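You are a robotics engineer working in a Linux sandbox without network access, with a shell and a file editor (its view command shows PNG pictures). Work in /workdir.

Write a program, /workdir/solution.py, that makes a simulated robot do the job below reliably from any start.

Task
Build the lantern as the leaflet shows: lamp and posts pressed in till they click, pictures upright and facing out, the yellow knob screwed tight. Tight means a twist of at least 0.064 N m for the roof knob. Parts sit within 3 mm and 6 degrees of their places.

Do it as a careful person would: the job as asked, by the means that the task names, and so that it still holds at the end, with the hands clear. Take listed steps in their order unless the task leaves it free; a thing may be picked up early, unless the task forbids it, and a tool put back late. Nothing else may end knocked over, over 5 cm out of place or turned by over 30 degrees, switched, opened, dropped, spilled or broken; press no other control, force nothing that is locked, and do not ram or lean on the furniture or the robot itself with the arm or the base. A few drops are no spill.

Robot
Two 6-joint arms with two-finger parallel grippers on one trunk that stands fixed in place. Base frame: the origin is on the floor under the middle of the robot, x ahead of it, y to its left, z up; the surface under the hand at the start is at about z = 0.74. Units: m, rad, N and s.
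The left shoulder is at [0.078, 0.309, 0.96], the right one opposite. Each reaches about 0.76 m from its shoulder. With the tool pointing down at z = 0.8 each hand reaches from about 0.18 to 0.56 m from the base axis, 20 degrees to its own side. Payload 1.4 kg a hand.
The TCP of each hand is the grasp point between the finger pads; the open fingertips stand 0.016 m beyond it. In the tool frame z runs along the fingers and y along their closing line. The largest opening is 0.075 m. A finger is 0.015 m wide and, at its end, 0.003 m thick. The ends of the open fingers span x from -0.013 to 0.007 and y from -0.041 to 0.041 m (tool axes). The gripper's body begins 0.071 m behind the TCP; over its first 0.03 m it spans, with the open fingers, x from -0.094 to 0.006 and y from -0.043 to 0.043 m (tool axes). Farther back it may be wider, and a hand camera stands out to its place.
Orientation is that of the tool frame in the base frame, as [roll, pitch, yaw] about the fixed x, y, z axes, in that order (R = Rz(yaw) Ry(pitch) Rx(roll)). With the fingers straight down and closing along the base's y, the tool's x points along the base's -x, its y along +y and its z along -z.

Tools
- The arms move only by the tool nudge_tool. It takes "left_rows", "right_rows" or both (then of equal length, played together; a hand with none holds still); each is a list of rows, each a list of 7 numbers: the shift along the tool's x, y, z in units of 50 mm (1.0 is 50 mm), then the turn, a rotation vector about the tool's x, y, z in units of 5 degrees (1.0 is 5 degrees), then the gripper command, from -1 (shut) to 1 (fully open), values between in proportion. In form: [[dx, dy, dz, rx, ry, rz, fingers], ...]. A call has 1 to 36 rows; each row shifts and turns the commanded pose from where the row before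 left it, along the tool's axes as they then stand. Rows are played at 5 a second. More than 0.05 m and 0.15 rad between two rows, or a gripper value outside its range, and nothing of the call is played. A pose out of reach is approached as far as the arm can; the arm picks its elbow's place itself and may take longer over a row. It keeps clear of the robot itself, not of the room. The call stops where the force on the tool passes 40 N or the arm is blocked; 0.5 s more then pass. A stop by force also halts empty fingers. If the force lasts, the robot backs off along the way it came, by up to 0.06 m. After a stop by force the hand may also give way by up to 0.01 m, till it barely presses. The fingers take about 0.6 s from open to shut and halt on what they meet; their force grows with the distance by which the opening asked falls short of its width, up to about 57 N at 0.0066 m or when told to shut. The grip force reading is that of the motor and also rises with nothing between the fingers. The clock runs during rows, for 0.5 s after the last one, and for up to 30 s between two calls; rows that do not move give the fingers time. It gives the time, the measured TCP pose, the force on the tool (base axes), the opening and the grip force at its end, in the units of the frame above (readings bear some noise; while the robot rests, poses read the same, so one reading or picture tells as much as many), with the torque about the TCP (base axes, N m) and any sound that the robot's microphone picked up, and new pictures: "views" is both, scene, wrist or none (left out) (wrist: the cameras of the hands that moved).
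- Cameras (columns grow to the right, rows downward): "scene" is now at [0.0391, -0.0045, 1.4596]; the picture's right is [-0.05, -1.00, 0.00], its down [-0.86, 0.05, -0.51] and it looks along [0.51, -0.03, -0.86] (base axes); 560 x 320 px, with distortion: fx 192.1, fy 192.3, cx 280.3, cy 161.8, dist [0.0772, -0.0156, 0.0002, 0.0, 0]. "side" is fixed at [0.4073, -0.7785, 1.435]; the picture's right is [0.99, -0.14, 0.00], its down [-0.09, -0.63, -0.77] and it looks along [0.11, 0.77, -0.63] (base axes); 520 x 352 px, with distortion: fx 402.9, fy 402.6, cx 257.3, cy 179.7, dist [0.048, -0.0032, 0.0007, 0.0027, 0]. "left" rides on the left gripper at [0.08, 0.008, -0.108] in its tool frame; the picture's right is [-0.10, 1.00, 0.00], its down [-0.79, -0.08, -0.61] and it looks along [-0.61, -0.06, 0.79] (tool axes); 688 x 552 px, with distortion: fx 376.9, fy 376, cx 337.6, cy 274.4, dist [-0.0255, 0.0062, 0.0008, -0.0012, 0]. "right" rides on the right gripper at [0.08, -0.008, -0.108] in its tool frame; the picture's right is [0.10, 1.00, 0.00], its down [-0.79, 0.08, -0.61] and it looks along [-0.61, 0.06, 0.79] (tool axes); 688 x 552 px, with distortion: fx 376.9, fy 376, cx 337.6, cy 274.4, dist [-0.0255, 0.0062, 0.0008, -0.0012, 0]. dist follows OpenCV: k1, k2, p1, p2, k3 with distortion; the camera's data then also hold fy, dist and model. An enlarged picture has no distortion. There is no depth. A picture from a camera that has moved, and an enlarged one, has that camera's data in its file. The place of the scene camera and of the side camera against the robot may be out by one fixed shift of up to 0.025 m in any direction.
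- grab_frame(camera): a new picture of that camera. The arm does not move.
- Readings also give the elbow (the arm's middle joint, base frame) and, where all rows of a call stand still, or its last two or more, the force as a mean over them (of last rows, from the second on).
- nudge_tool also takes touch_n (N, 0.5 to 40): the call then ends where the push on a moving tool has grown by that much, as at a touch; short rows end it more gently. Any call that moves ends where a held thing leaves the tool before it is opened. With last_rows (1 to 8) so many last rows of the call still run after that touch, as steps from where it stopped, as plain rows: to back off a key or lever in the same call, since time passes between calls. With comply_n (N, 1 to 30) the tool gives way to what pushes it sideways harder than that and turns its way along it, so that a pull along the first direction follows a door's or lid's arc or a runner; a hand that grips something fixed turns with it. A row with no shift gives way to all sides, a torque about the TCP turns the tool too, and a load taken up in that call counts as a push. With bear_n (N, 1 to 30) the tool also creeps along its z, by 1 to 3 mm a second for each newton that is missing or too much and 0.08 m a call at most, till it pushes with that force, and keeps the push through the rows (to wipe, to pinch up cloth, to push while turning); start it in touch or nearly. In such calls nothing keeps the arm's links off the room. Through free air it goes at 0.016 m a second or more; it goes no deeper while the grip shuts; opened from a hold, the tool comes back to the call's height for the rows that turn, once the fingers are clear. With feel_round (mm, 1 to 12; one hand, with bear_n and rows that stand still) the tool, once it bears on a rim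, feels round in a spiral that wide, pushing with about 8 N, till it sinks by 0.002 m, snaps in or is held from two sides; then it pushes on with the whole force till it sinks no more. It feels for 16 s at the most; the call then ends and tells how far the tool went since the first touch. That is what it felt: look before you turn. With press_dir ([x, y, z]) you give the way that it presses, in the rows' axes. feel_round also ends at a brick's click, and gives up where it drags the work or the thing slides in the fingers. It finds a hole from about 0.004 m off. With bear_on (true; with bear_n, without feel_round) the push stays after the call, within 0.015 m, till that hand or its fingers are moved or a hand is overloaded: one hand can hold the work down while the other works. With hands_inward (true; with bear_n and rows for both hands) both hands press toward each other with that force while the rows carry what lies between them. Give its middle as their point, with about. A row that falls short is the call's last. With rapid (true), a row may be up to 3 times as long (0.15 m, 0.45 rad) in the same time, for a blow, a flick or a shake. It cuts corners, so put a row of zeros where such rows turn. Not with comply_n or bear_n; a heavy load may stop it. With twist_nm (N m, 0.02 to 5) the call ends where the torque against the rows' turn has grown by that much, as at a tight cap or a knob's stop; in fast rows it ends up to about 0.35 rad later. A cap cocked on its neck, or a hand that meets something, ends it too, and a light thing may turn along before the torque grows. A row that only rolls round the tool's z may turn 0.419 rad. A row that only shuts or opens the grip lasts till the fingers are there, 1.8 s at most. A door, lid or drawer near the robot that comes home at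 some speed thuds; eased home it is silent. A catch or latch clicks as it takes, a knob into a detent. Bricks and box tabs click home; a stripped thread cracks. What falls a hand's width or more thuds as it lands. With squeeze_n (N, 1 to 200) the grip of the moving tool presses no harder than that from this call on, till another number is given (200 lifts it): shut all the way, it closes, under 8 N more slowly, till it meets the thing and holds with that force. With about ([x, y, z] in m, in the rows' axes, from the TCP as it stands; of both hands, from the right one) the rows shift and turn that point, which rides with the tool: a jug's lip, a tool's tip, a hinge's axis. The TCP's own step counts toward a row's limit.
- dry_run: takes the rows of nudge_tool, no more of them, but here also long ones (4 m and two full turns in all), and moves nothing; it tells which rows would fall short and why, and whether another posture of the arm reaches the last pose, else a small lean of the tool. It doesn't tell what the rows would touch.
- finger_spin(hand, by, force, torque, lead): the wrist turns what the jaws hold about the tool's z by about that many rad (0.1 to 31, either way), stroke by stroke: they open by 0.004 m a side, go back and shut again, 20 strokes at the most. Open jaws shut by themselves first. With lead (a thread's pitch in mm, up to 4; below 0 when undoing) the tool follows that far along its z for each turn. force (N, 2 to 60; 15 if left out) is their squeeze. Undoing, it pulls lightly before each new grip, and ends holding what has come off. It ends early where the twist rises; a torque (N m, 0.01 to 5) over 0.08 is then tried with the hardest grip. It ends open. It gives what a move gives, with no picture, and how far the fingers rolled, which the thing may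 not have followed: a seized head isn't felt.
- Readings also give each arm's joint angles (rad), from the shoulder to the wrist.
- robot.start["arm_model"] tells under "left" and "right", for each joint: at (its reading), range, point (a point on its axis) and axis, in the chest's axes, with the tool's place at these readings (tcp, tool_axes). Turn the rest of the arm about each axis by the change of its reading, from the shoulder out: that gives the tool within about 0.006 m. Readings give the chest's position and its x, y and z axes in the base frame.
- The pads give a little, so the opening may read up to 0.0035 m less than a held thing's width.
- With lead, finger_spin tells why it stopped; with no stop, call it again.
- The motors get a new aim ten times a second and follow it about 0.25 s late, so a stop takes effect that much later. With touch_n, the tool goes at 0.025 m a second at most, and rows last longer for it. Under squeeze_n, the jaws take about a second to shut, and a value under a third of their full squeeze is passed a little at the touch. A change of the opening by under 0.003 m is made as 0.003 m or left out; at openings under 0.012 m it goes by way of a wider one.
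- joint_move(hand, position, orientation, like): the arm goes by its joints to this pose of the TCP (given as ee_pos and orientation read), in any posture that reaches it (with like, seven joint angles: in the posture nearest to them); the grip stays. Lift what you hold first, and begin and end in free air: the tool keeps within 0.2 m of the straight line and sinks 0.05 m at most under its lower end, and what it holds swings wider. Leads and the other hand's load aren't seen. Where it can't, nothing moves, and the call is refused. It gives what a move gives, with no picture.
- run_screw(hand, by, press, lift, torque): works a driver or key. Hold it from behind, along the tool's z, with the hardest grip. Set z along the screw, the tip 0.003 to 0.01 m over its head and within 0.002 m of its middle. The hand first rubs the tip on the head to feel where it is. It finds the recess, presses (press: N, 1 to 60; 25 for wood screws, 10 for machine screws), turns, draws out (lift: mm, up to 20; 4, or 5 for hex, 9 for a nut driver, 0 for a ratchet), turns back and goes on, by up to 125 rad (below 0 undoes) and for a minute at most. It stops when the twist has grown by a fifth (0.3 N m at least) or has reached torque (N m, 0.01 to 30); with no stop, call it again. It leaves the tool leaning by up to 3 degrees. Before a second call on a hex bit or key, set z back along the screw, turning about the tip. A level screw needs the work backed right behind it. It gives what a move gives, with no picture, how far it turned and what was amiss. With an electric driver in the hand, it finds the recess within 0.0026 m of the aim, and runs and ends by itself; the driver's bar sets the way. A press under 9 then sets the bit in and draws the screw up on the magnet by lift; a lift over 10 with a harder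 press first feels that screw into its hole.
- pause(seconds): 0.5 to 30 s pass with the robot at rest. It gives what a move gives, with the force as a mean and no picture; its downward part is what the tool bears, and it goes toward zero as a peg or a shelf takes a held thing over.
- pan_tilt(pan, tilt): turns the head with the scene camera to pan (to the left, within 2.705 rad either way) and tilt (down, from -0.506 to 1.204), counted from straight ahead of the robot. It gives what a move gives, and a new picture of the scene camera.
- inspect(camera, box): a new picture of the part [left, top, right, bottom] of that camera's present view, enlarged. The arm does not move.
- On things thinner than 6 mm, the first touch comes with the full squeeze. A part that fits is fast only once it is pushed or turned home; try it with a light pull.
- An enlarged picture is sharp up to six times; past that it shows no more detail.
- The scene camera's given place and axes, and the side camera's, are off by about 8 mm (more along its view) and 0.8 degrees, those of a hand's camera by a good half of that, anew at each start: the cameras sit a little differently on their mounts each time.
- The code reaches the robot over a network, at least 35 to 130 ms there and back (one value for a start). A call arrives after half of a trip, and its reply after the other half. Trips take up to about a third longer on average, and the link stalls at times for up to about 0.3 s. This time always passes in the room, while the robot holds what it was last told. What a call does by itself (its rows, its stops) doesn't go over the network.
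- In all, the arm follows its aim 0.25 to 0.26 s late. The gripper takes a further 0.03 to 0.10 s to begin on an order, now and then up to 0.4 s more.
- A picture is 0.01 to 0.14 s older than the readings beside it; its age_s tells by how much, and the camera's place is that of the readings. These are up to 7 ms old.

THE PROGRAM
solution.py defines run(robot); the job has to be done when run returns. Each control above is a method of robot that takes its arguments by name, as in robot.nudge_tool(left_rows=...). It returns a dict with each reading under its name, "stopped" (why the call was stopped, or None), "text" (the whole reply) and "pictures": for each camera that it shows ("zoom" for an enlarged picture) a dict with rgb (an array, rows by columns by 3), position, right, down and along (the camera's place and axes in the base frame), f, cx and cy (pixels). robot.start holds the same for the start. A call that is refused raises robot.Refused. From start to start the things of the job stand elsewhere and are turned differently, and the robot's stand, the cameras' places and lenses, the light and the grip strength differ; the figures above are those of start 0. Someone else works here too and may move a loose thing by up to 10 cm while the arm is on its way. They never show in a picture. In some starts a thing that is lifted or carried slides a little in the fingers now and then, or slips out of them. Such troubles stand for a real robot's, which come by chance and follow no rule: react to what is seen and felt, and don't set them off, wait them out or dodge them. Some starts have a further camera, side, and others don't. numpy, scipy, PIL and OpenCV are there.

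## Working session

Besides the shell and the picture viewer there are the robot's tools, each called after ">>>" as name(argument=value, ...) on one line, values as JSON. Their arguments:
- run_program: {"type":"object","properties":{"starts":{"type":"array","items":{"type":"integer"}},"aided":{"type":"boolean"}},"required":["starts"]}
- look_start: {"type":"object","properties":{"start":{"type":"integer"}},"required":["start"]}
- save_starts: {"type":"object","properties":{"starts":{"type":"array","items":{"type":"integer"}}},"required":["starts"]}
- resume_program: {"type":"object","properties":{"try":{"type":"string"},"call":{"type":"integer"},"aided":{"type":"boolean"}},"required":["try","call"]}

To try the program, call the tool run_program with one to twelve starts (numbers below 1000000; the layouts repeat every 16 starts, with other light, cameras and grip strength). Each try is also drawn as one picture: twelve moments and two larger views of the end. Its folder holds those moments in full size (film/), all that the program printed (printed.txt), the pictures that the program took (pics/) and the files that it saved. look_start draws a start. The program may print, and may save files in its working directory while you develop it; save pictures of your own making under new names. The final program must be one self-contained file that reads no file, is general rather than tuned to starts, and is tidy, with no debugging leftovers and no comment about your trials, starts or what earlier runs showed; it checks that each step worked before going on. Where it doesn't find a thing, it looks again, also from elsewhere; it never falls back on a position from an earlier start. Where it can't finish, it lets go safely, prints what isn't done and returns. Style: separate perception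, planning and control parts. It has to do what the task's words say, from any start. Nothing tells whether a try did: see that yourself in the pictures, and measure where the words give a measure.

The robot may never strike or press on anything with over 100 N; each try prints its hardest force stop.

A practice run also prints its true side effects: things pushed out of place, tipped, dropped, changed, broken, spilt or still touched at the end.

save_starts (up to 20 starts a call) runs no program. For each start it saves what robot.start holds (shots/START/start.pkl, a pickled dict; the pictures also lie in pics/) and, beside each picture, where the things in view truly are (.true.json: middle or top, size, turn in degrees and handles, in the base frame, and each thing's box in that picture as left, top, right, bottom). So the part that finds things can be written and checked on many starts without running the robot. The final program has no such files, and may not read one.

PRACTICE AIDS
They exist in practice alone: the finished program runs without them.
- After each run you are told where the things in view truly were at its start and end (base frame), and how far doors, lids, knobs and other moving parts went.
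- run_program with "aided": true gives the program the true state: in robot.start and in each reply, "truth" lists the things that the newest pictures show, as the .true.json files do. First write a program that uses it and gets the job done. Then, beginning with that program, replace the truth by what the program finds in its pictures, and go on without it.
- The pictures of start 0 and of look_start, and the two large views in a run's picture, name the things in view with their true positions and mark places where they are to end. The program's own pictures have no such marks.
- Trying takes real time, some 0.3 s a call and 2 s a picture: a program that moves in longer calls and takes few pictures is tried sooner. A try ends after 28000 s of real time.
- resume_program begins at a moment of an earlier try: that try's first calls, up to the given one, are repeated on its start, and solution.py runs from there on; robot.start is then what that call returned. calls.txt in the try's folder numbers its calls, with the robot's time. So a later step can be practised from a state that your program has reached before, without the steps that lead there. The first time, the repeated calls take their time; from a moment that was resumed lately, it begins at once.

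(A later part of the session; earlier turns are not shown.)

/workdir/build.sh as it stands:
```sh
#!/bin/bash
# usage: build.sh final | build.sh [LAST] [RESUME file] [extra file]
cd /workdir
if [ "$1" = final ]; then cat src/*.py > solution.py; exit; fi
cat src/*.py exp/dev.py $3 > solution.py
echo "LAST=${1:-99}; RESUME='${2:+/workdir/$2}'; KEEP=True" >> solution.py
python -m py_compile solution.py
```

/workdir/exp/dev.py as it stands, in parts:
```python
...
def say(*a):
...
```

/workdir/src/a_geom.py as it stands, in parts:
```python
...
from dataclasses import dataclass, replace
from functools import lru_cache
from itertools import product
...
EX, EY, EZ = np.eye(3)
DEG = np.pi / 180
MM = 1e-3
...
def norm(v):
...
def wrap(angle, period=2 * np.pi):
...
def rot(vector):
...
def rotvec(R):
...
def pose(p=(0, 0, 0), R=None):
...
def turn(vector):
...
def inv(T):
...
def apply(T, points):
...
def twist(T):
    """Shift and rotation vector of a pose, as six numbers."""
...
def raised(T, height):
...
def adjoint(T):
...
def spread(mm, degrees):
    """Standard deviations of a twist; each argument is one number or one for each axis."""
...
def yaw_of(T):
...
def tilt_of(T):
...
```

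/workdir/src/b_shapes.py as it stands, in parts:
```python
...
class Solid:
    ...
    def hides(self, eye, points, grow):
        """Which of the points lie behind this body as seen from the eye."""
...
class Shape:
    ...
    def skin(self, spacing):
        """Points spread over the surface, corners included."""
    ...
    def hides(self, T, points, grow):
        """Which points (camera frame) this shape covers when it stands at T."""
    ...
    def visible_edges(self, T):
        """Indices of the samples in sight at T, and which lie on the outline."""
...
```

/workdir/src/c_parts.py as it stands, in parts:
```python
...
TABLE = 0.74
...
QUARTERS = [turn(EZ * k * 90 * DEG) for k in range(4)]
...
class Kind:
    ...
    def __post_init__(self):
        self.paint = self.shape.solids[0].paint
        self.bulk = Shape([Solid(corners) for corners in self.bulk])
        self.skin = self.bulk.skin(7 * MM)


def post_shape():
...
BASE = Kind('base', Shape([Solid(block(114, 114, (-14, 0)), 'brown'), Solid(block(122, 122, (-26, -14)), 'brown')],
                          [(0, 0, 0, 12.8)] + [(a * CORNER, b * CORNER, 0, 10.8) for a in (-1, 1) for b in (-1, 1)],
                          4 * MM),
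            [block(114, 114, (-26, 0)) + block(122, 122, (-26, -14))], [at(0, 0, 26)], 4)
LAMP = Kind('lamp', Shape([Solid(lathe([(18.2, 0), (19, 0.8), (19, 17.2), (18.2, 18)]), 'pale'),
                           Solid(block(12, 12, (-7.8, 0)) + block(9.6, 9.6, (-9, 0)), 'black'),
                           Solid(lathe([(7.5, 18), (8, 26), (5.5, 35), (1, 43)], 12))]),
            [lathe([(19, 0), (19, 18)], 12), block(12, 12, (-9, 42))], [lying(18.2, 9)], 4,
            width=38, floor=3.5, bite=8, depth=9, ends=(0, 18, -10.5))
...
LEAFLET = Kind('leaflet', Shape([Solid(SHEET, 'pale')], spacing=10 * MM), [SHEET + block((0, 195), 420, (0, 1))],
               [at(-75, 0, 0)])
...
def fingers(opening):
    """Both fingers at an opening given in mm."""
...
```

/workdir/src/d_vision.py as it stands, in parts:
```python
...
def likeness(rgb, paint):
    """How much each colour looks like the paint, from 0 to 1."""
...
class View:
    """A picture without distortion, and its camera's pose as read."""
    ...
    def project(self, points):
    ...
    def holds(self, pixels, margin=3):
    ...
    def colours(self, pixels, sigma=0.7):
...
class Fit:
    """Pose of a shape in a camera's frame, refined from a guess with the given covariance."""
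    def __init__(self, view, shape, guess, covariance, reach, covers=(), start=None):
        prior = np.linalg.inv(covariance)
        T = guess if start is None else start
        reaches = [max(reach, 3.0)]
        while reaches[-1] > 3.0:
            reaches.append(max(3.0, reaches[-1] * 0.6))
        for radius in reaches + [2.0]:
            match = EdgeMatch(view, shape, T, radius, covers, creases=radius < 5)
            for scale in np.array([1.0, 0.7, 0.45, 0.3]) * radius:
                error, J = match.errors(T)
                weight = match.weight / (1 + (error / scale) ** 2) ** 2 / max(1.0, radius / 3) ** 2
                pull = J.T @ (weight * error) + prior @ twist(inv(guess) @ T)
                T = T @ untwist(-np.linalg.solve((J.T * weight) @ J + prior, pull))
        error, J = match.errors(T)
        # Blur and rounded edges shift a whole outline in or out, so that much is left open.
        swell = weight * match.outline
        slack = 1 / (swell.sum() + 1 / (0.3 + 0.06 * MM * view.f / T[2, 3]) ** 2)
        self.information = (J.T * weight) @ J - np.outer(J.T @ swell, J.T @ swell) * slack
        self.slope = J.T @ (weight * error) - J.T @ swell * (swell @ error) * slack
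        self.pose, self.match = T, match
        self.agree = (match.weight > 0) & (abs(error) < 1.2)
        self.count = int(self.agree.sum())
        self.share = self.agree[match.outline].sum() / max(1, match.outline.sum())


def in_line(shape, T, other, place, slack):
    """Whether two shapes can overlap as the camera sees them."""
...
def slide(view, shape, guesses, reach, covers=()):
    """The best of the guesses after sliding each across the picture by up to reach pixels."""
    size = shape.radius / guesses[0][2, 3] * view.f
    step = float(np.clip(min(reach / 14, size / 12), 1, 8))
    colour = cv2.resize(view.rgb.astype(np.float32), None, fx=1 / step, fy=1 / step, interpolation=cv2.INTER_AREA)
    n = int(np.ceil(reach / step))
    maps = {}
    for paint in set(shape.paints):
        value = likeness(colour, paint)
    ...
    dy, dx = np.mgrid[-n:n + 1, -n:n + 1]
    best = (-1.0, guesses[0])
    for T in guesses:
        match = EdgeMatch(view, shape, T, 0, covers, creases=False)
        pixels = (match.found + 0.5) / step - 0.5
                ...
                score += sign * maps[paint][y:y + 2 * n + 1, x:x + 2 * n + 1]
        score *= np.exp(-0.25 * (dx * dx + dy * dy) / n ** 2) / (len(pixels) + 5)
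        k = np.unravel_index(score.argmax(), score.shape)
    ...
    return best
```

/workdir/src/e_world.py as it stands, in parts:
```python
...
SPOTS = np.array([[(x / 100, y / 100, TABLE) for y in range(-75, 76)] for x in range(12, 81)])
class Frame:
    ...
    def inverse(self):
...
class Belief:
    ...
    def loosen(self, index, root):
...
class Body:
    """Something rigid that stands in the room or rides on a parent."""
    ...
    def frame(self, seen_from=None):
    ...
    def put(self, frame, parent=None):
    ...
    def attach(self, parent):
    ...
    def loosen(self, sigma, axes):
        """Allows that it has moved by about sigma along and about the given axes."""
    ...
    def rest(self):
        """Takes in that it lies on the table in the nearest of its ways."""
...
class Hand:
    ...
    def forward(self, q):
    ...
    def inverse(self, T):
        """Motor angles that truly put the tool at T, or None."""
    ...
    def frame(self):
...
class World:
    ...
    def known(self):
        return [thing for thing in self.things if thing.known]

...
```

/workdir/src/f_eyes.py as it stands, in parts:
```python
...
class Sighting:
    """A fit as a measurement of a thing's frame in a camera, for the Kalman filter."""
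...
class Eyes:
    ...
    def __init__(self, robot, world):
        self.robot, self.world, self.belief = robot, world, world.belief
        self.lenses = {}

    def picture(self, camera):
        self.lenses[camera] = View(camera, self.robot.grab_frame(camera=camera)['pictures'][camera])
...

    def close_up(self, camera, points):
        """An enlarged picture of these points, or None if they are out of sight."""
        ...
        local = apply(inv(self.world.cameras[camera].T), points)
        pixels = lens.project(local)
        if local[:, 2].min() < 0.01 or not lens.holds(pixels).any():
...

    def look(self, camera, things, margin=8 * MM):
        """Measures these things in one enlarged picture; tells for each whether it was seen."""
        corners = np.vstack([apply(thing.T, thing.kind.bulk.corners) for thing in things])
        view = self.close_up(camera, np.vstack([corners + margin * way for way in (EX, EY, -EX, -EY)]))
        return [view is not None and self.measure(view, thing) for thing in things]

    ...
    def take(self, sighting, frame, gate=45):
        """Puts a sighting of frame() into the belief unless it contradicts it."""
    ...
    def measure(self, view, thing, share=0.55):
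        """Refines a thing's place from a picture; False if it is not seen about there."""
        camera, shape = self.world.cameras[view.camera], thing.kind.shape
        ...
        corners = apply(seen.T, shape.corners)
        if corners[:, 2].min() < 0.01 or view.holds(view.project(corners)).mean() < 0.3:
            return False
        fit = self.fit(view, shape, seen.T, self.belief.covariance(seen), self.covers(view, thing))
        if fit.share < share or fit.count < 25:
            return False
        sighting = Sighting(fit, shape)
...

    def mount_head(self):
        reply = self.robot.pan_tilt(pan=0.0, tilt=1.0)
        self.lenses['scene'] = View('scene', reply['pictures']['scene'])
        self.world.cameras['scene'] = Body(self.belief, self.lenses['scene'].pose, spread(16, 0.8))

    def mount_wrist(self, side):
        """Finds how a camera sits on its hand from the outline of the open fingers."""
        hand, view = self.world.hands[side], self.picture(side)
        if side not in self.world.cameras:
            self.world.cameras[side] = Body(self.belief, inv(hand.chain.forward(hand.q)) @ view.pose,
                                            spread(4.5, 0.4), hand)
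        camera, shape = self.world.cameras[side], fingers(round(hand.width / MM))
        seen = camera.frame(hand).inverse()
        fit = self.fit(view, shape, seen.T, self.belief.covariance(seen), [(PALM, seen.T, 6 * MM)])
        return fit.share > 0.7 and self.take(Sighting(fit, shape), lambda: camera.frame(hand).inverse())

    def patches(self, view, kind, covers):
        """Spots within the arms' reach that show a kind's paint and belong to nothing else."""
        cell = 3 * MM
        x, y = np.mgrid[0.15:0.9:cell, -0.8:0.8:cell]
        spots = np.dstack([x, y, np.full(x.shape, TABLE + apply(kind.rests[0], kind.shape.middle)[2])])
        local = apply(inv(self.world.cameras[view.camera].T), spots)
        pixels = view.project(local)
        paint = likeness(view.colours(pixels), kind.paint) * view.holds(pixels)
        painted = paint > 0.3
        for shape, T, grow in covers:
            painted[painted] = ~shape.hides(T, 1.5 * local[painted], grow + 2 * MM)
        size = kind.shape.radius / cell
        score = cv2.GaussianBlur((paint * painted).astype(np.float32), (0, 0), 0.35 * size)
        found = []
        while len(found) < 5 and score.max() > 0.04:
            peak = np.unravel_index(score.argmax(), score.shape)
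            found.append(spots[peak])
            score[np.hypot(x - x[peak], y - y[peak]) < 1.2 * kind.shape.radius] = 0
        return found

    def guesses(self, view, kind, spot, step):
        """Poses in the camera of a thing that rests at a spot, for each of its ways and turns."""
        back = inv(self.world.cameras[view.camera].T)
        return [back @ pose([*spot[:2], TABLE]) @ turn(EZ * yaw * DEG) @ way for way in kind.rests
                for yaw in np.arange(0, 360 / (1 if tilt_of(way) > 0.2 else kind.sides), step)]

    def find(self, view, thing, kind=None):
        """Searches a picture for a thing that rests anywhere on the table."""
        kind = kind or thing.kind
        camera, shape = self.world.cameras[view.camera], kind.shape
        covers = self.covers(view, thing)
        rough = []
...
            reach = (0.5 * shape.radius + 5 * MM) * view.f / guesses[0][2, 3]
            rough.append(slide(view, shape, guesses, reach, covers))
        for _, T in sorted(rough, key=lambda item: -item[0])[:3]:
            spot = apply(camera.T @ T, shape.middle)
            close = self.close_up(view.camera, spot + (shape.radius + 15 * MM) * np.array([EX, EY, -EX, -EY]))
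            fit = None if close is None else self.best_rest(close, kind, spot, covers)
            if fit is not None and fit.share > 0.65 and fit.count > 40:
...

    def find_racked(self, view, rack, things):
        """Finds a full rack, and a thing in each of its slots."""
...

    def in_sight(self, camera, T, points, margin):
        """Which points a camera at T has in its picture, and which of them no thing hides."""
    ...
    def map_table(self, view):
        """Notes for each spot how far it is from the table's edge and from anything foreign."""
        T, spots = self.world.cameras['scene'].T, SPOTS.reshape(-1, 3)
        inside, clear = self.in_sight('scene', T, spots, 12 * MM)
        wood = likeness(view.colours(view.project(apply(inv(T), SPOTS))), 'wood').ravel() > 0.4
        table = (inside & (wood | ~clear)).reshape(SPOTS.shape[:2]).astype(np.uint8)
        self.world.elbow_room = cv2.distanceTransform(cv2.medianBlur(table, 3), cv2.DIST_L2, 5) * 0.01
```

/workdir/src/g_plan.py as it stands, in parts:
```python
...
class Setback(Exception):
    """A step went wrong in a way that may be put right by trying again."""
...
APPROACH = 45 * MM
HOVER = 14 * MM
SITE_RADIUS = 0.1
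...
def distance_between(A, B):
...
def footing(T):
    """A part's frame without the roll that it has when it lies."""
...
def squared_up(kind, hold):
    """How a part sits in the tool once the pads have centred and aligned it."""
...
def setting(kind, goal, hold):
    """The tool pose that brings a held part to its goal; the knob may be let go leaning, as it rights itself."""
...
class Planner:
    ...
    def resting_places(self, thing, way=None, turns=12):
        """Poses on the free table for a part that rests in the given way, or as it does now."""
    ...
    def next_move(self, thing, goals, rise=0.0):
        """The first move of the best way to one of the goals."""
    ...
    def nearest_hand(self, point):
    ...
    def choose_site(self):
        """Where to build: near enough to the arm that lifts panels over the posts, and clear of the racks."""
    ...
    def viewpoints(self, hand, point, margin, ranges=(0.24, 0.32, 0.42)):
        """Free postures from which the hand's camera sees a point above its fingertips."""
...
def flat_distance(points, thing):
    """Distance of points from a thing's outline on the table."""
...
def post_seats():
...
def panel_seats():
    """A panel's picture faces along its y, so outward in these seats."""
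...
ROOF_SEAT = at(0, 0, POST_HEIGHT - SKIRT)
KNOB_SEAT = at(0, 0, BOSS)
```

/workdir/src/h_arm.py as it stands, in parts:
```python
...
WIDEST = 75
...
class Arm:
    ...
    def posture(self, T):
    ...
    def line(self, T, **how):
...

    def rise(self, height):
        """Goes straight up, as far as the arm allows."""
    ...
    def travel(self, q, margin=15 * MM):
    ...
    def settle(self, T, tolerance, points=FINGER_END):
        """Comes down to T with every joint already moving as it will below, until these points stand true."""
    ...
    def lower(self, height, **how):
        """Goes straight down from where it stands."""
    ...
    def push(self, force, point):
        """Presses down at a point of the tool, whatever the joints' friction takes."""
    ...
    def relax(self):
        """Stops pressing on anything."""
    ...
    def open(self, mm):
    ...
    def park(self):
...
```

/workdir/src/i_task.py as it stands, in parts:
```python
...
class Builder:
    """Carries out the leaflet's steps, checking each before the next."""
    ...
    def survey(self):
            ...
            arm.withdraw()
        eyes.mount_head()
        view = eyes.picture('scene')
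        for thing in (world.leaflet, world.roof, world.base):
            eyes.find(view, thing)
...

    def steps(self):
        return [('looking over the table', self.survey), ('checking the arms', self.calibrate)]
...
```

View /workdir/pics/m.png

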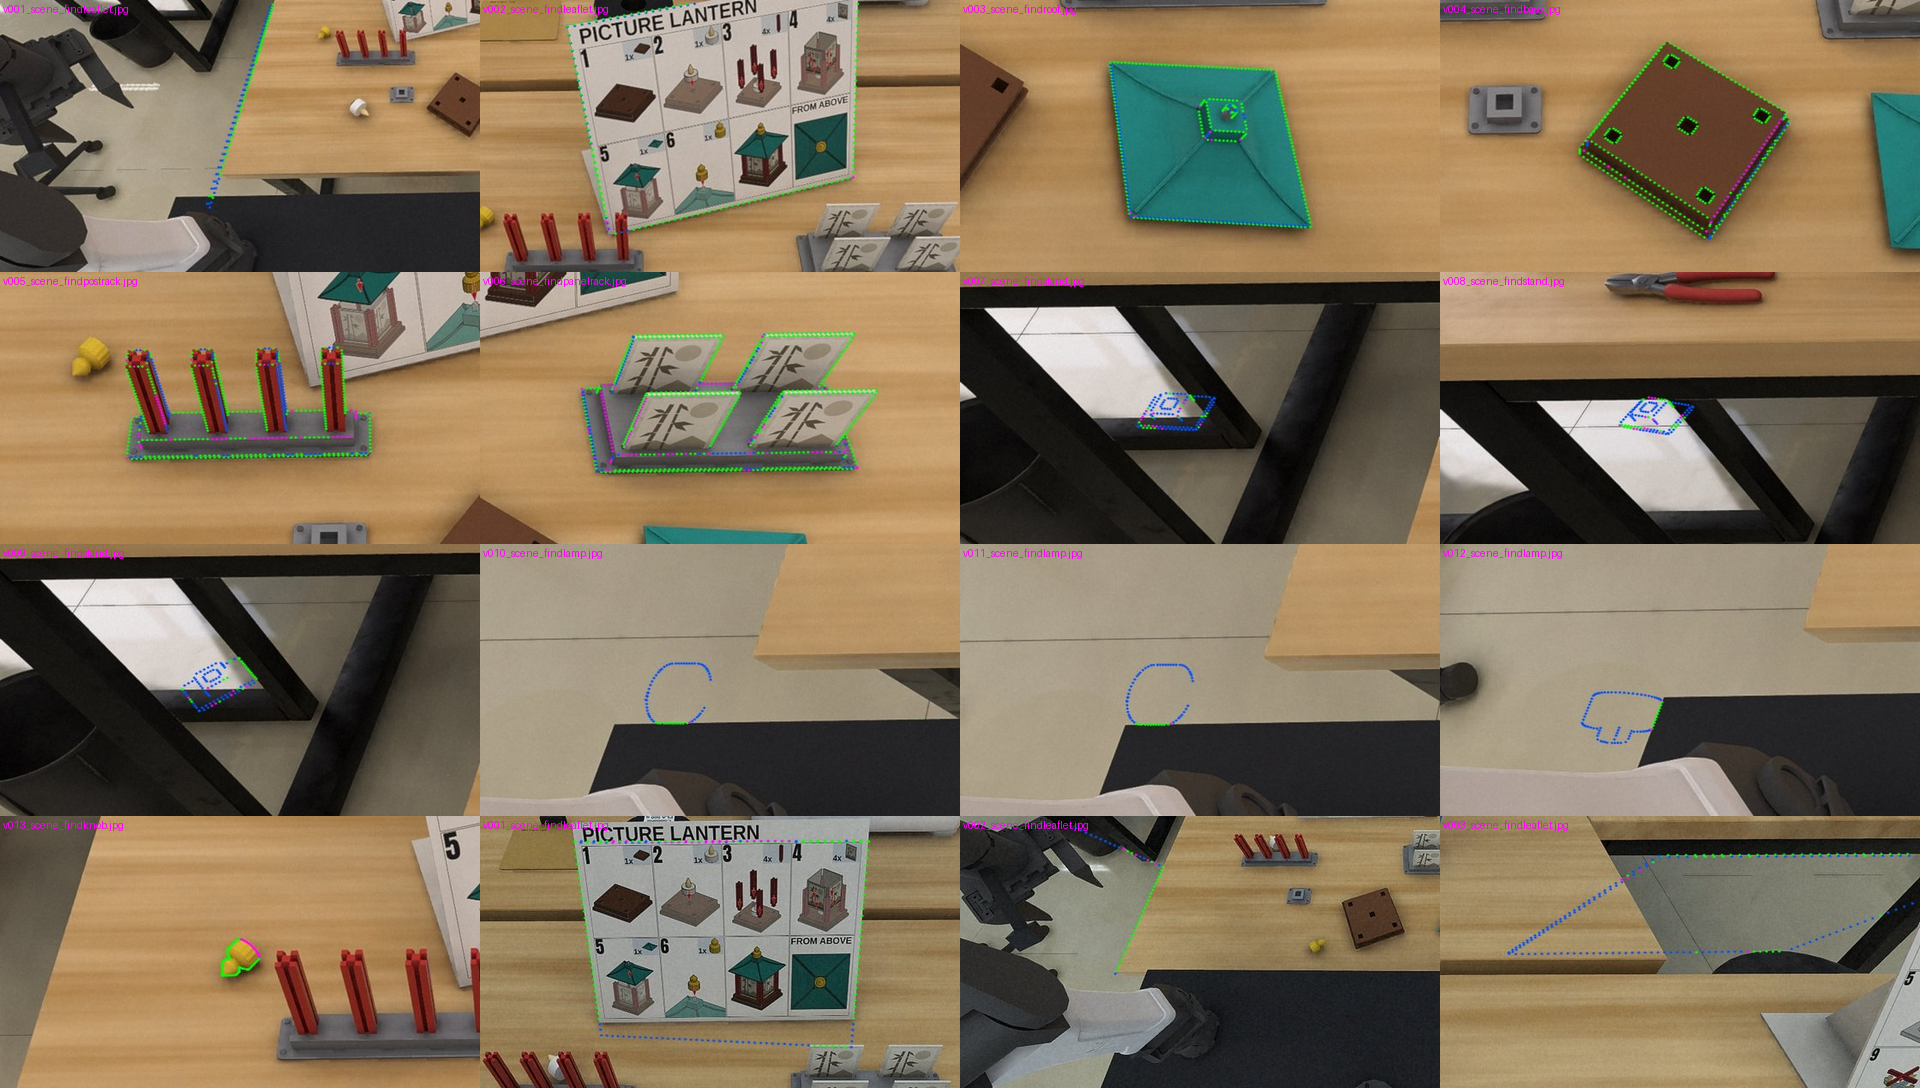

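```bash
cd /workdir && python - <<'E'
p='src/f_eyes.py'; s=open(p).read()
a=s.index('    def mount_head('); b=s.index('    def mount_wrist(')
s=s[:a]+'''    def mount_head(self):
        """Turns the head to the table and finds the table's outline; returns the picture."""
        view = self.lenses['scene'] = View('scene', self.robot.pan_tilt(pan=0.0, tilt=1.0)['pictures']['scene'])
        self.world.cameras['scene'] = Body(self.belief, view.pose, spread(16, 0.8))
        wood = cv2.morphologyEx(self.wooden(view).astype(np.uint8), cv2.MORPH_OPEN, np.ones((5, 5)))
        labels = cv2.connectedComponents(wood)[1]
        largest = np.bincount(labels.ravel(), wood.ravel()).argmax()
        self.table = ConvexHull(SPOTS[labels == largest][:, :2]).equations
        return view

    def wooden(self, view):
        """Which of the spots show bare wood to the head camera."""
        pixels = view.project(apply(inv(self.world.cameras['scene'].T), SPOTS))
        return view.holds(pixels) & (likeness(view.colours(pixels), 'wood') > 0.4)

'''+s[b:]
s=s.replace("        self.lenses = {}\n","        self.lenses = {}\n        self.table = None\n")
s=s.replace("""        T, spots = self.world.cameras['scene'].T, SPOTS.reshape(-1, 3)
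        inside, clear = self.in_sight('scene', T, spots, 12 * MM)
        wood = likeness(view.colours(view.project(apply(inv(T), SPOTS))), 'wood').ravel() > 0.4
        table = (inside & (wood | ~clear))""","""        inside, clear = self.in_sight('scene', self.world.cameras['scene'].T, SPOTS.reshape(-1, 3), 12 * MM)
        table = (inside & (self.wooden(view).ravel() | ~clear))""")
a=s.index('    def patches('); b=s.index('    def find_racked(')
s=s[:a]+'''    def patches(self, view, kind, covers):
        """Spots on the table that show a kind's paint and belong to nothing else."""
        cell = 3 * MM
        x, y = np.mgrid[0.15:0.85:cell, -0.66:0.66:cell]
        spots = np.dstack([x, y, np.full(x.shape, TABLE + apply(kind.rests[0], kind.shape.middle)[2])])
        local = apply(inv(self.world.cameras[view.camera].T), spots)
        pixels = view.project(local)
        paint = likeness(view.colours(pixels), kind.paint) * view.holds(pixels)
        painted = paint > 0.3
        for shape, T, grow in covers:
            painted[painted] = ~shape.hides(T, 1.5 * local[painted], grow + 2 * MM)
        narrow, wide = (cv2.GaussianBlur((paint * painted).astype(np.float32), (0, 0), size * kind.shape.radius / cell)
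                        for size in (0.35, 0.9))
        inset = -(spots[..., :2] @ self.table[:, :2].T + self.table[:, 2]).max(-1)
        score = (narrow - wide) * (inset > 0.015)
        found = []
        while len(found) < 6 and score.max() > 0.03:
            peak = np.unravel_index(score.argmax(), score.shape)
            found.append(spots[peak])
            score[np.hypot(x - x[peak], y - y[peak]) < 1.2 * kind.shape.radius] = 0
        return found

    def guesses(self, view, kind, spot, step):
        """Poses in the camera of a thing that rests at a spot, for each of its ways and turns."""
        back = inv(self.world.cameras[view.camera].T)
        return [back @ pose([*spot[:2], TABLE]) @ turn(EZ * yaw * DEG) @ way for way in kind.rests
                for yaw in np.arange(0, 360 / (1 if tilt_of(way) > 0.2 else kind.sides), step)
                if kind is not LEAFLET or np.cos(yaw * DEG) > 0.5]

    def find(self, view, thing, kind=None):
        """Searches a picture for a thing that rests anywhere on the table."""
        kind, thing.known = kind or thing.kind, False
        camera, shape = self.world.cameras[view.camera], kind.shape
        covers = self.covers(view, thing)
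        rough, fits = [], []
        for spot in self.patches(view, kind, covers):
            guesses = self.guesses(view, kind, spot, 10 if shape.radius > 0.06 else 30)
            reach = (0.5 * shape.radius + 5 * MM) * view.f / guesses[0][2, 3]
            rough.append(slide(view, shape, guesses, reach, covers))
        for _, T in sorted(rough, key=lambda item: -item[0])[:3]:
            spot = apply(camera.T @ T, shape.middle)
            close = self.close_up(view.camera, apply(camera.T @ T, shape.corners), 15 * MM + 0.15 * shape.radius)
            if close is not None:
                fits.append(self.best_rest(close, kind, spot, covers))
                if fits[-1].merit > 0.7:
                    break
        fit = max(fits, key=lambda fit: fit.merit, default=None)
        if fit is None or fit.merit < 0.58:
            return False
        before = thing.T
        thing.put(camera.frame() @ fit.pose)
        thing.loosen(spread(30, 15), pose(thing.middle))
        self.take(Sighting(fit, shape), lambda: thing.frame(camera))
        thing.rest()
        if tilt_of(thing.T) < 0.2:
            turned = yaw_of(thing.T) - yaw_of(before)
            thing.put(thing.frame() @ turn(EZ * (wrap(turned, 2 * np.pi / kind.sides) - turned)))
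        thing.known = True
        return True

    def best_rest(self, view, kind, spot, covers):
        """The best fit among all the ways a thing can rest at a spot."""
        camera, shape = self.world.cameras[view.camera], kind.shape
        guesses = self.guesses(view, kind, spot, 6 if shape.radius > 0.06 else 15)
        scale = view.f / guesses[0][2, 3]
        covers = [cover for cover in covers if in_line(shape, guesses[0], *cover[:2], 0.03)]
        slid = sorted((slide(view, shape, [guess], (10 * MM + 0.15 * shape.radius) * scale, covers)
                       for guess in guesses), key=lambda item: -item[0])
        fits = []
        for (_, T), roll in product(slid[:4], (0, 30, 60) if kind is LAMP else (0,)):
            T = T @ turn(EZ * roll * DEG)
            seen = camera.frame().inverse() @ (camera.T @ T)
            level = adjoint(inv(camera.T @ T) @ pose(spot)) * spread((4, 4, 2), (2, 2, 8))
            covariance = self.belief.covariance(seen) + level @ level.T + np.diag(spread(0, (0, 0, 10)) ** 2)
            fit = Fit(view, shape, T, covariance, np.clip(0.12 * shape.radius * scale, 5, 14), covers)
            fits.append(Fit(view, shape, T, covariance, 5, covers, fit.pose))
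        return max(fits, key=lambda fit: fit.merit)

'''+s[b:]
a=s.index('    def close_up('); b=s.index('        pixels = lens.project(local)')
s=s[:a]+'''    def close_up(self, camera, points, margin):
        """An enlarged picture of these points, or None if they are out of sight."""
        lens = self.lenses[camera]
        local = apply(inv(self.world.cameras[camera].T), points)
        local = np.vstack([local - (margin, margin, 0), local + (margin, margin, 0)])
'''+s[b:]
s=s.replace("""        view = self.close_up(camera, np.vstack([corners + margin * way for way in (EX, EY, -EX, -EY)]))
        return [view is not None and self.measure(view, thing) for thing in things]""","""        view = self.close_up(camera, corners, margin)
        return [view and self.measure(view, thing) for thing in things]""")
s=s.replace('''"""Refines a thing's place from a picture; False if it is not seen about there."""''','''"""Refines a thing's place from a picture; False if it is not there, None if that can't be told."""''')
s=s.replace("""view.holds(view.project(corners)).mean() < 0.3:
            return False""","""view.holds(view.project(corners)).mean() < 0.3:
            return None""")
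s=s.replace("""        if fit.share < share or fit.count < 25:
            return False""","""        if fit.share < share or fit.count < 25:
            return None if fit.match.outline.sum() < 0.5 * shape.visible_edges(seen.T)[1].sum() else False""")
open(p,'w').write(s)

p='src/d_vision.py'; s=open(p).read()
s=s.replace("""max(1, match.outline.sum())
""","""max(1, match.outline.sum())
        self.merit = self.share * (match.outline.sum() / max(1, shape.visible_edges(T)[1].sum())) ** 0.4
""")
s=s.replace("""    best = (-1.0, guesses[0])
""","""    best = (-1.0, guesses[0])
    whole = shape.visible_edges(guesses[0])[1].sum()
""").replace("/ (len(pixels) + 5)","/ (len(pixels) + 0.5 * whole)")
open(p,'w').write(s)

p='src/e_world.py'; s=open(p).read()
s=s.replace("return [thing for thing in self.things if thing.known]","return [thing for thing in self.things if thing.known and getattr(thing.parent, 'known', True)]")
open(p,'w').write(s)
p='src/c_parts.py'; s=open(p).read()
s=s.replace("        self.skin = self.bulk.skin(7 * MM)\n","        self.skin = self.bulk.skin(7 * MM)\n        self.feet = self.bulk.corners[self.bulk.corners[:, 2] == self.bulk.corners[:, 2].min()]\n")
open(p,'w').write(s)

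p='src/i_task.py'; s=open(p).read()
s=s.replace("        eyes.mount_head()\n        view = eyes.picture('scene')\n","        view = eyes.mount_head()\n")
a=s.index('    def steps(')
s=s[:a]+'''    def park(self, but=None):
        for arm in self.arms.values():
            if arm is not but:
                arm.park()

    def locate(self, thing):
        """Makes sure of where a loose thing is, and searches for it if it is not there."""
        if thing.known and self.eyes.look('scene', [thing])[0] is not False:
            return
        thing.known = False
        self.park()
        if not self.eyes.find(self.eyes.picture('scene'), thing):
            self.search(thing)

    def search(self, thing):
        """Looks with the hands' cameras, first where the head's camera can't see."""
        world, eyes = self.world, self.eyes
        spots = SPOTS[::2, ::2][world.elbow_room[::2, ::2] > 0] + EZ * 15 * MM
        reach = np.min([np.linalg.norm((spots - hand.chain.foot)[:, :2], axis=1) for hand in self.arms], axis=0)
        spots = spots[(reach < 0.62) & np.all([flat_distance(spots, other) > 0 for other in world.known()], axis=0)]
        chance = np.where(eyes.in_sight('scene', world.cameras['scene'].T, spots, 15 * MM)[1], 0.03, 1.0)
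        nearness = np.exp(-((spots[:, None] - spots) ** 2).sum(-1) / 0.08 ** 2)
        for _ in range(8):
            focus = (nearness @ chance).argmax()
            hand = self.planner.nearest_hand(spots[focus])
            mount = world.cameras[hand.side].local
            sights = [(q, eyes.in_sight(hand.side, hand.forward(q) @ mount, spots, 15 * MM)[1])
                      for q in self.planner.viewpoints(hand, spots[focus], 25 * MM)]
            if sights:
                q, seen = max(sights, key=lambda sight: (chance * nearness[focus] ** 0.3)[sight[1]].sum())
                self.park(but=self.arms[hand])
                self.arms[hand].open(WIDEST)
                self.arms[hand].travel(q, 20 * MM)
                if eyes.find(eyes.picture(hand.side), thing):
                    return
                chance[seen] *= 0.1
            chance *= 1 - 0.5 * nearness[focus]
        raise Setback('the %s is nowhere to be seen' % thing.kind.name)

    # ---- handling parts

    def pick(self, arm, thing, grasp):
        """Takes hold of a part, aiming by a close look at it."""
        hand = arm.hand
        relative = inv(footing(thing.T)) @ grasp.tool
        self.park(but=arm)
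        arm.open(grasp.width + grasp.gape)
        arm.travel(arm.posture(raised(grasp.tool, APPROACH)))
        for height in (APPROACH, 0.0):
            if self.eyes.look(arm.side, [thing])[0] is False and height:
                thing.known = thing.parent is not None
                raise Setback('the %s is not where it was' % thing.kind.name)
            if height:
                arm.settle(raised(footing(thing.T) @ relative, APPROACH - 8 * MM), 1.0 * MM)
            arm.reach(footing(thing.T) @ relative, 1.0 * MM)
        width = arm.close()
        if not -5 < width - grasp.width < 2 or width < 0.4:
            self.let_go(arm, grasp.width + grasp.gape)
            thing.known = thing.parent is not None
            raise Setback('the grip on the %s failed' % thing.kind.name)
        thing.attach(hand)
        thing.local = squared_up(thing.kind, thing.local)
        thing.loosen(spread((0.4, 1, 0.4), (2, 1, 2)), hand.T)

    def let_go(self, arm, opening):
        arm.relax()
        arm.open(opening)
        for thing in self.world.known():
            if thing.parent is arm.hand:
                thing.attach(None)
        arm.rise(APPROACH)

    def check_hold(self, arm, thing):
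        """Measures how a part sits in the fingers."""
        thing.loosen(spread(0.1, 0.3), arm.hand.T)
        self.eyes.look(arm.side, [thing])

    def put_down(self, arm, thing, goal, underneath=None):
        """Sets a held part on the table, or the part that hangs underneath it."""
        arm.travel(arm.posture(raised(setting(thing.kind, goal, thing.local), 25 * MM)))
        self.check_hold(arm, thing)
        tool = setting(thing.kind, goal, thing.local)
        arm.settle(raised(tool, 6 * MM), 1.5 * MM)
        arm.line(raised(tool, -2 * MM), pace=0.1, free=False)
        self.let_go(arm, arm.hand.width / MM + 14)
        if underneath:
            underneath.attach(None)
            thing.attach(underneath)
        resting = underneath or thing
        resting.loosen(spread(2, 4 if underneath else 10), pose(resting.middle))
        resting.rest()
        resting.known = self.eyes.look(arm.side, [resting])[0] is not False

    def fetch(self, thing, goals, rise=0.0):
        """Picks a part up so that it can go to one of goals(), turning it on the table first if need be."""
        for _ in range(4):
            if thing.parent is None:
                self.locate(thing)
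            move = self.planner.next_move(thing, goals(), rise)
            arm = self.arms[move.hand]
            self.pick(arm, thing, move.grasp)
            arm.rise(APPROACH)
            self.check_hold(arm, thing)
            if move.final:
                return arm, move.goal
            self.put_down(arm, thing, move.goal)
        raise Setback('the %s does not come to hand' % thing.kind.name)

    def insert(self, part, target, seats, guides=()):
        """Brings a part over one of the target's seats and lowers it in; returns the arm, still holding it."""
        entry = part.kind.depth * MM
        arm, goal = self.fetch(part, lambda: [target.T @ seat for seat in seats], entry)
        seat = min(seats, key=lambda seat: distance_between(target.T @ seat, goal))

        def tool(height):
            return raised(target.T @ seat, height) @ inv(part.local)

        def offsets():
            return apply(inv(target.T @ seat) @ part.T, part.kind.feet) - part.kind.feet

        arm.travel(arm.posture(tool(entry + HOVER)))
        part.loosen(spread(0.1, 0.3), arm.hand.T)
        self.eyes.look(arm.side, [target, part, *guides])
        self.eyes.look('scene', [target, part, *guides])
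        for _ in range(4):
            arm.settle(tool(entry + 3 * MM), 0.4 * MM, apply(part.local, part.kind.feet))
            self.eyes.look(arm.side, [target, part, *guides])
            say('  hover', offsets().mean(0) / MM, rotvec(part.T @ inv(target.T @ seat)) / DEG, np.sqrt(np.diag(self.world.belief.covariance(part.frame(target)))) * 1e3)
            if np.linalg.norm(offsets()[:, :2], axis=1).max() < 0.7 * MM:
                break
        arm.lower(offsets()[:, 2].mean(), pace=0.15, free=False)
        say('  lowered', offsets().mean(0) / MM)
        return arm, seat

    def press_home(self, arm, part, target, seat):
        for force in (6, 12, 18, 24, 30):
            reply = arm.push(force, part.local[:3, 3])
            say('  push', force, (inv(target.T @ seat) @ part.T)[:3, 3] / MM, reply[arm.side + '_contact_force'])
            if 'click' in reply['text']:
                break

    def leave(self, arm, part, target):
        self.let_go(arm, part.kind.width + 10)
        part.attach(target)
        self.world.base.loosen(spread((1.5, 1.5, 0), (0, 0, 1.5)), self.world.base.T)
        part.loosen(spread(1.5, 2), part.T)
        self.eyes.look(arm.side, [target, part])
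        say('  left at', part.local[:3, 3] / MM, tilt_of(part.local) / DEG, yaw_of(part.local) / DEG)

    # ---- the leaflet's steps

    def set_lamp(self):
        base, lamp = self.world.base, self.world.lamp
        self.planner.choose_site()
        self.locate(base)
        arm, seat = self.insert(lamp, base, QUARTERS)
        self.leave(arm, lamp, base)

    def clear_site(self):
        for thing in (self.world.roof, self.world.knob):
            if thing.known and flat_distance(self.planner.site, thing) < SITE_RADIUS:
                arm, goal = self.fetch(thing, lambda: self.planner.resting_places(thing))
                self.put_down(arm, thing, goal)

    def press_lamp(self):
        base, lamp = self.world.base, self.world.lamp
        goals = [pose(self.planner.site) @ turn(EZ * (yaw_of(base.T) + yaw * DEG)) @ BASE.rests[0] @ lamp.local
                 for yaw in (0, -20, 20)]
        move = self.planner.next_move(lamp, goals)
        arm = self.arms[move.hand]
        self.pick(arm, lamp, move.grasp)
        self.press_home(arm, lamp, base, np.eye(4))
        arm.relax()
        base.attach(lamp)
        base.loosen(spread(1.5, 2), base.T)
        arm.rise(APPROACH)
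        self.eyes.look(arm.side, [base, lamp])
        say('  base under lamp', twist(base.local) / spread(1, 1))
        self.put_down(arm, lamp, pose(self.planner.site, rot(EZ * yaw_of(move.goal))) @ BASE.rests[0], base)

    def fit_post(self, k):
        base, post = self.world.base, self.world.posts[k]
        arm, seat = self.insert(post, base, [post_seats()[k] @ quarter for quarter in QUARTERS])
        self.press_home(arm, post, base, seat)
        self.leave(arm, post, base)

    def fit_panel(self, k):
        base, panel = self.world.base, self.world.panels[k]
        arm, seat = self.insert(panel, base, [panel_seats()[k]], self.world.posts)
        self.leave(arm, panel, base)

    def fit_roof(self):
        arm, seat = self.insert(self.world.roof, self.world.base, [ROOF_SEAT @ quarter for quarter in QUARTERS])
        self.leave(arm, self.world.roof, self.world.base)

    def stand_knob(self):
        knob = self.world.knob
        arm, goal = self.fetch(knob, lambda: self.planner.resting_places(knob, np.eye(4)))
        self.put_down(arm, knob, goal)

    def fit_knob(self):
        arm, seat = self.insert(self.world.knob, self.world.roof, [KNOB_SEAT @ turn(EZ * k * 30 * DEG) for k in range(12)])

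    def steps(self):
        return ([('looking over the table', self.survey), ('checking the arms', self.calibrate),
                 ('the lamp', self.set_lamp), ('room to build', self.clear_site), ('the lamp\\'s click', self.press_lamp)]
                + [('post %d' % (k + 1), partial(self.fit_post, k)) for k in range(4)]
                + [('panel %d' % (k + 1), partial(self.fit_panel, k)) for k in range(4)]
                + [('the roof', self.fit_roof), ('standing the knob up', self.stand_knob), ('the knob', self.fit_knob)])


def run(robot):
    builder = Builder(robot)
    for name, step in builder.steps():
        step()
'''
open(p,'w').write(s)
p='src/h_arm.py'; s=open(p).read()
s=s.replace('''    def rise(''','''    def reach(self, T, tolerance):
        for _ in range(3):
            if norm(self.hand.T[:3, 3] - T[:3, 3]) < tolerance:
                return
            self.line(T, pace=0.4)

    def rise(''')
open(p,'w').write(s)
E
sed -i 's/import lru_cache$/import lru_cache, partial/' src/a_geom.py; ./build.sh 7
```

```text
(no output)
```

>>> run_program(starts=[0], aided=true)

```text
start 0: the program ran to its end; ended at 304 s after 177 calls; force stops 0; side effects: none; picture: runs/012_start0/film.png
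truly, at the start (base frame, m): lantern base middle [0.39, -0.094, 0.753], turned 53.0 degrees; picture panel middle [0.5, -0.28, 0.789], turned -90.0 degrees; picture panel middle [0.56, -0.28, 0.789], turned -90.0 degrees; picture panel middle [0.5, -0.39, 0.789], turned -90.0 degrees; picture panel middle [0.56, -0.39, 0.789], turned -90.0 degrees; lantern roof middle [0.356, -0.31, 0.772], turned -94.0 degrees; corner post middle [0.53, 0.195, 0.798], turned -90.0 degrees; corner post middle [0.53, 0.145, 0.798], turned -90.0 degrees; corner post middle [0.53, 0.095, 0.798], turned -90.0 degrees; corner post middle [0.53, 0.045, 0.798], turned -90.0 degrees; candle lamp middle [0.374, 0.146, 0.758], turned -130.0 degrees; roof knob middle [0.608, 0.269, 0.752], turned 148.0 degrees
truly, at the end (base frame, m): lantern base middle [0.39, -0.094, 0.753], turned 53.0 degrees; picture panel middle [0.5, -0.28, 0.789], turned -90.0 degrees; picture panel middle [0.56, -0.28, 0.789], turned -90.0 degrees; picture panel middle [0.5, -0.39, 0.789], turned -90.0 degrees; picture panel middle [0.56, -0.39, 0.789], turned -90.0 degrees; lantern roof middle [0.356, -0.31, 0.772], turned -94.0 degrees; corner post middle [0.53, 0.195, 0.798], turned -90.0 degrees; corner post middle [0.53, 0.145, 0.798], turned -90.0 degrees; corner post middle [0.328, -0.027, 0.792], turned -145.0 degrees; corner post middle [0.382, -0.112, 0.818], turned -148.0 degrees; candle lamp middle [0.323, -0.103, 0.791], turned 124.0 degrees; roof knob middle [0.608, 0.269, 0.752], turned 148.0 degrees; leaflet middle [0.73, -0.107, 0.873], turned -74.0 degrees
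END real 272s cpu 12s
```

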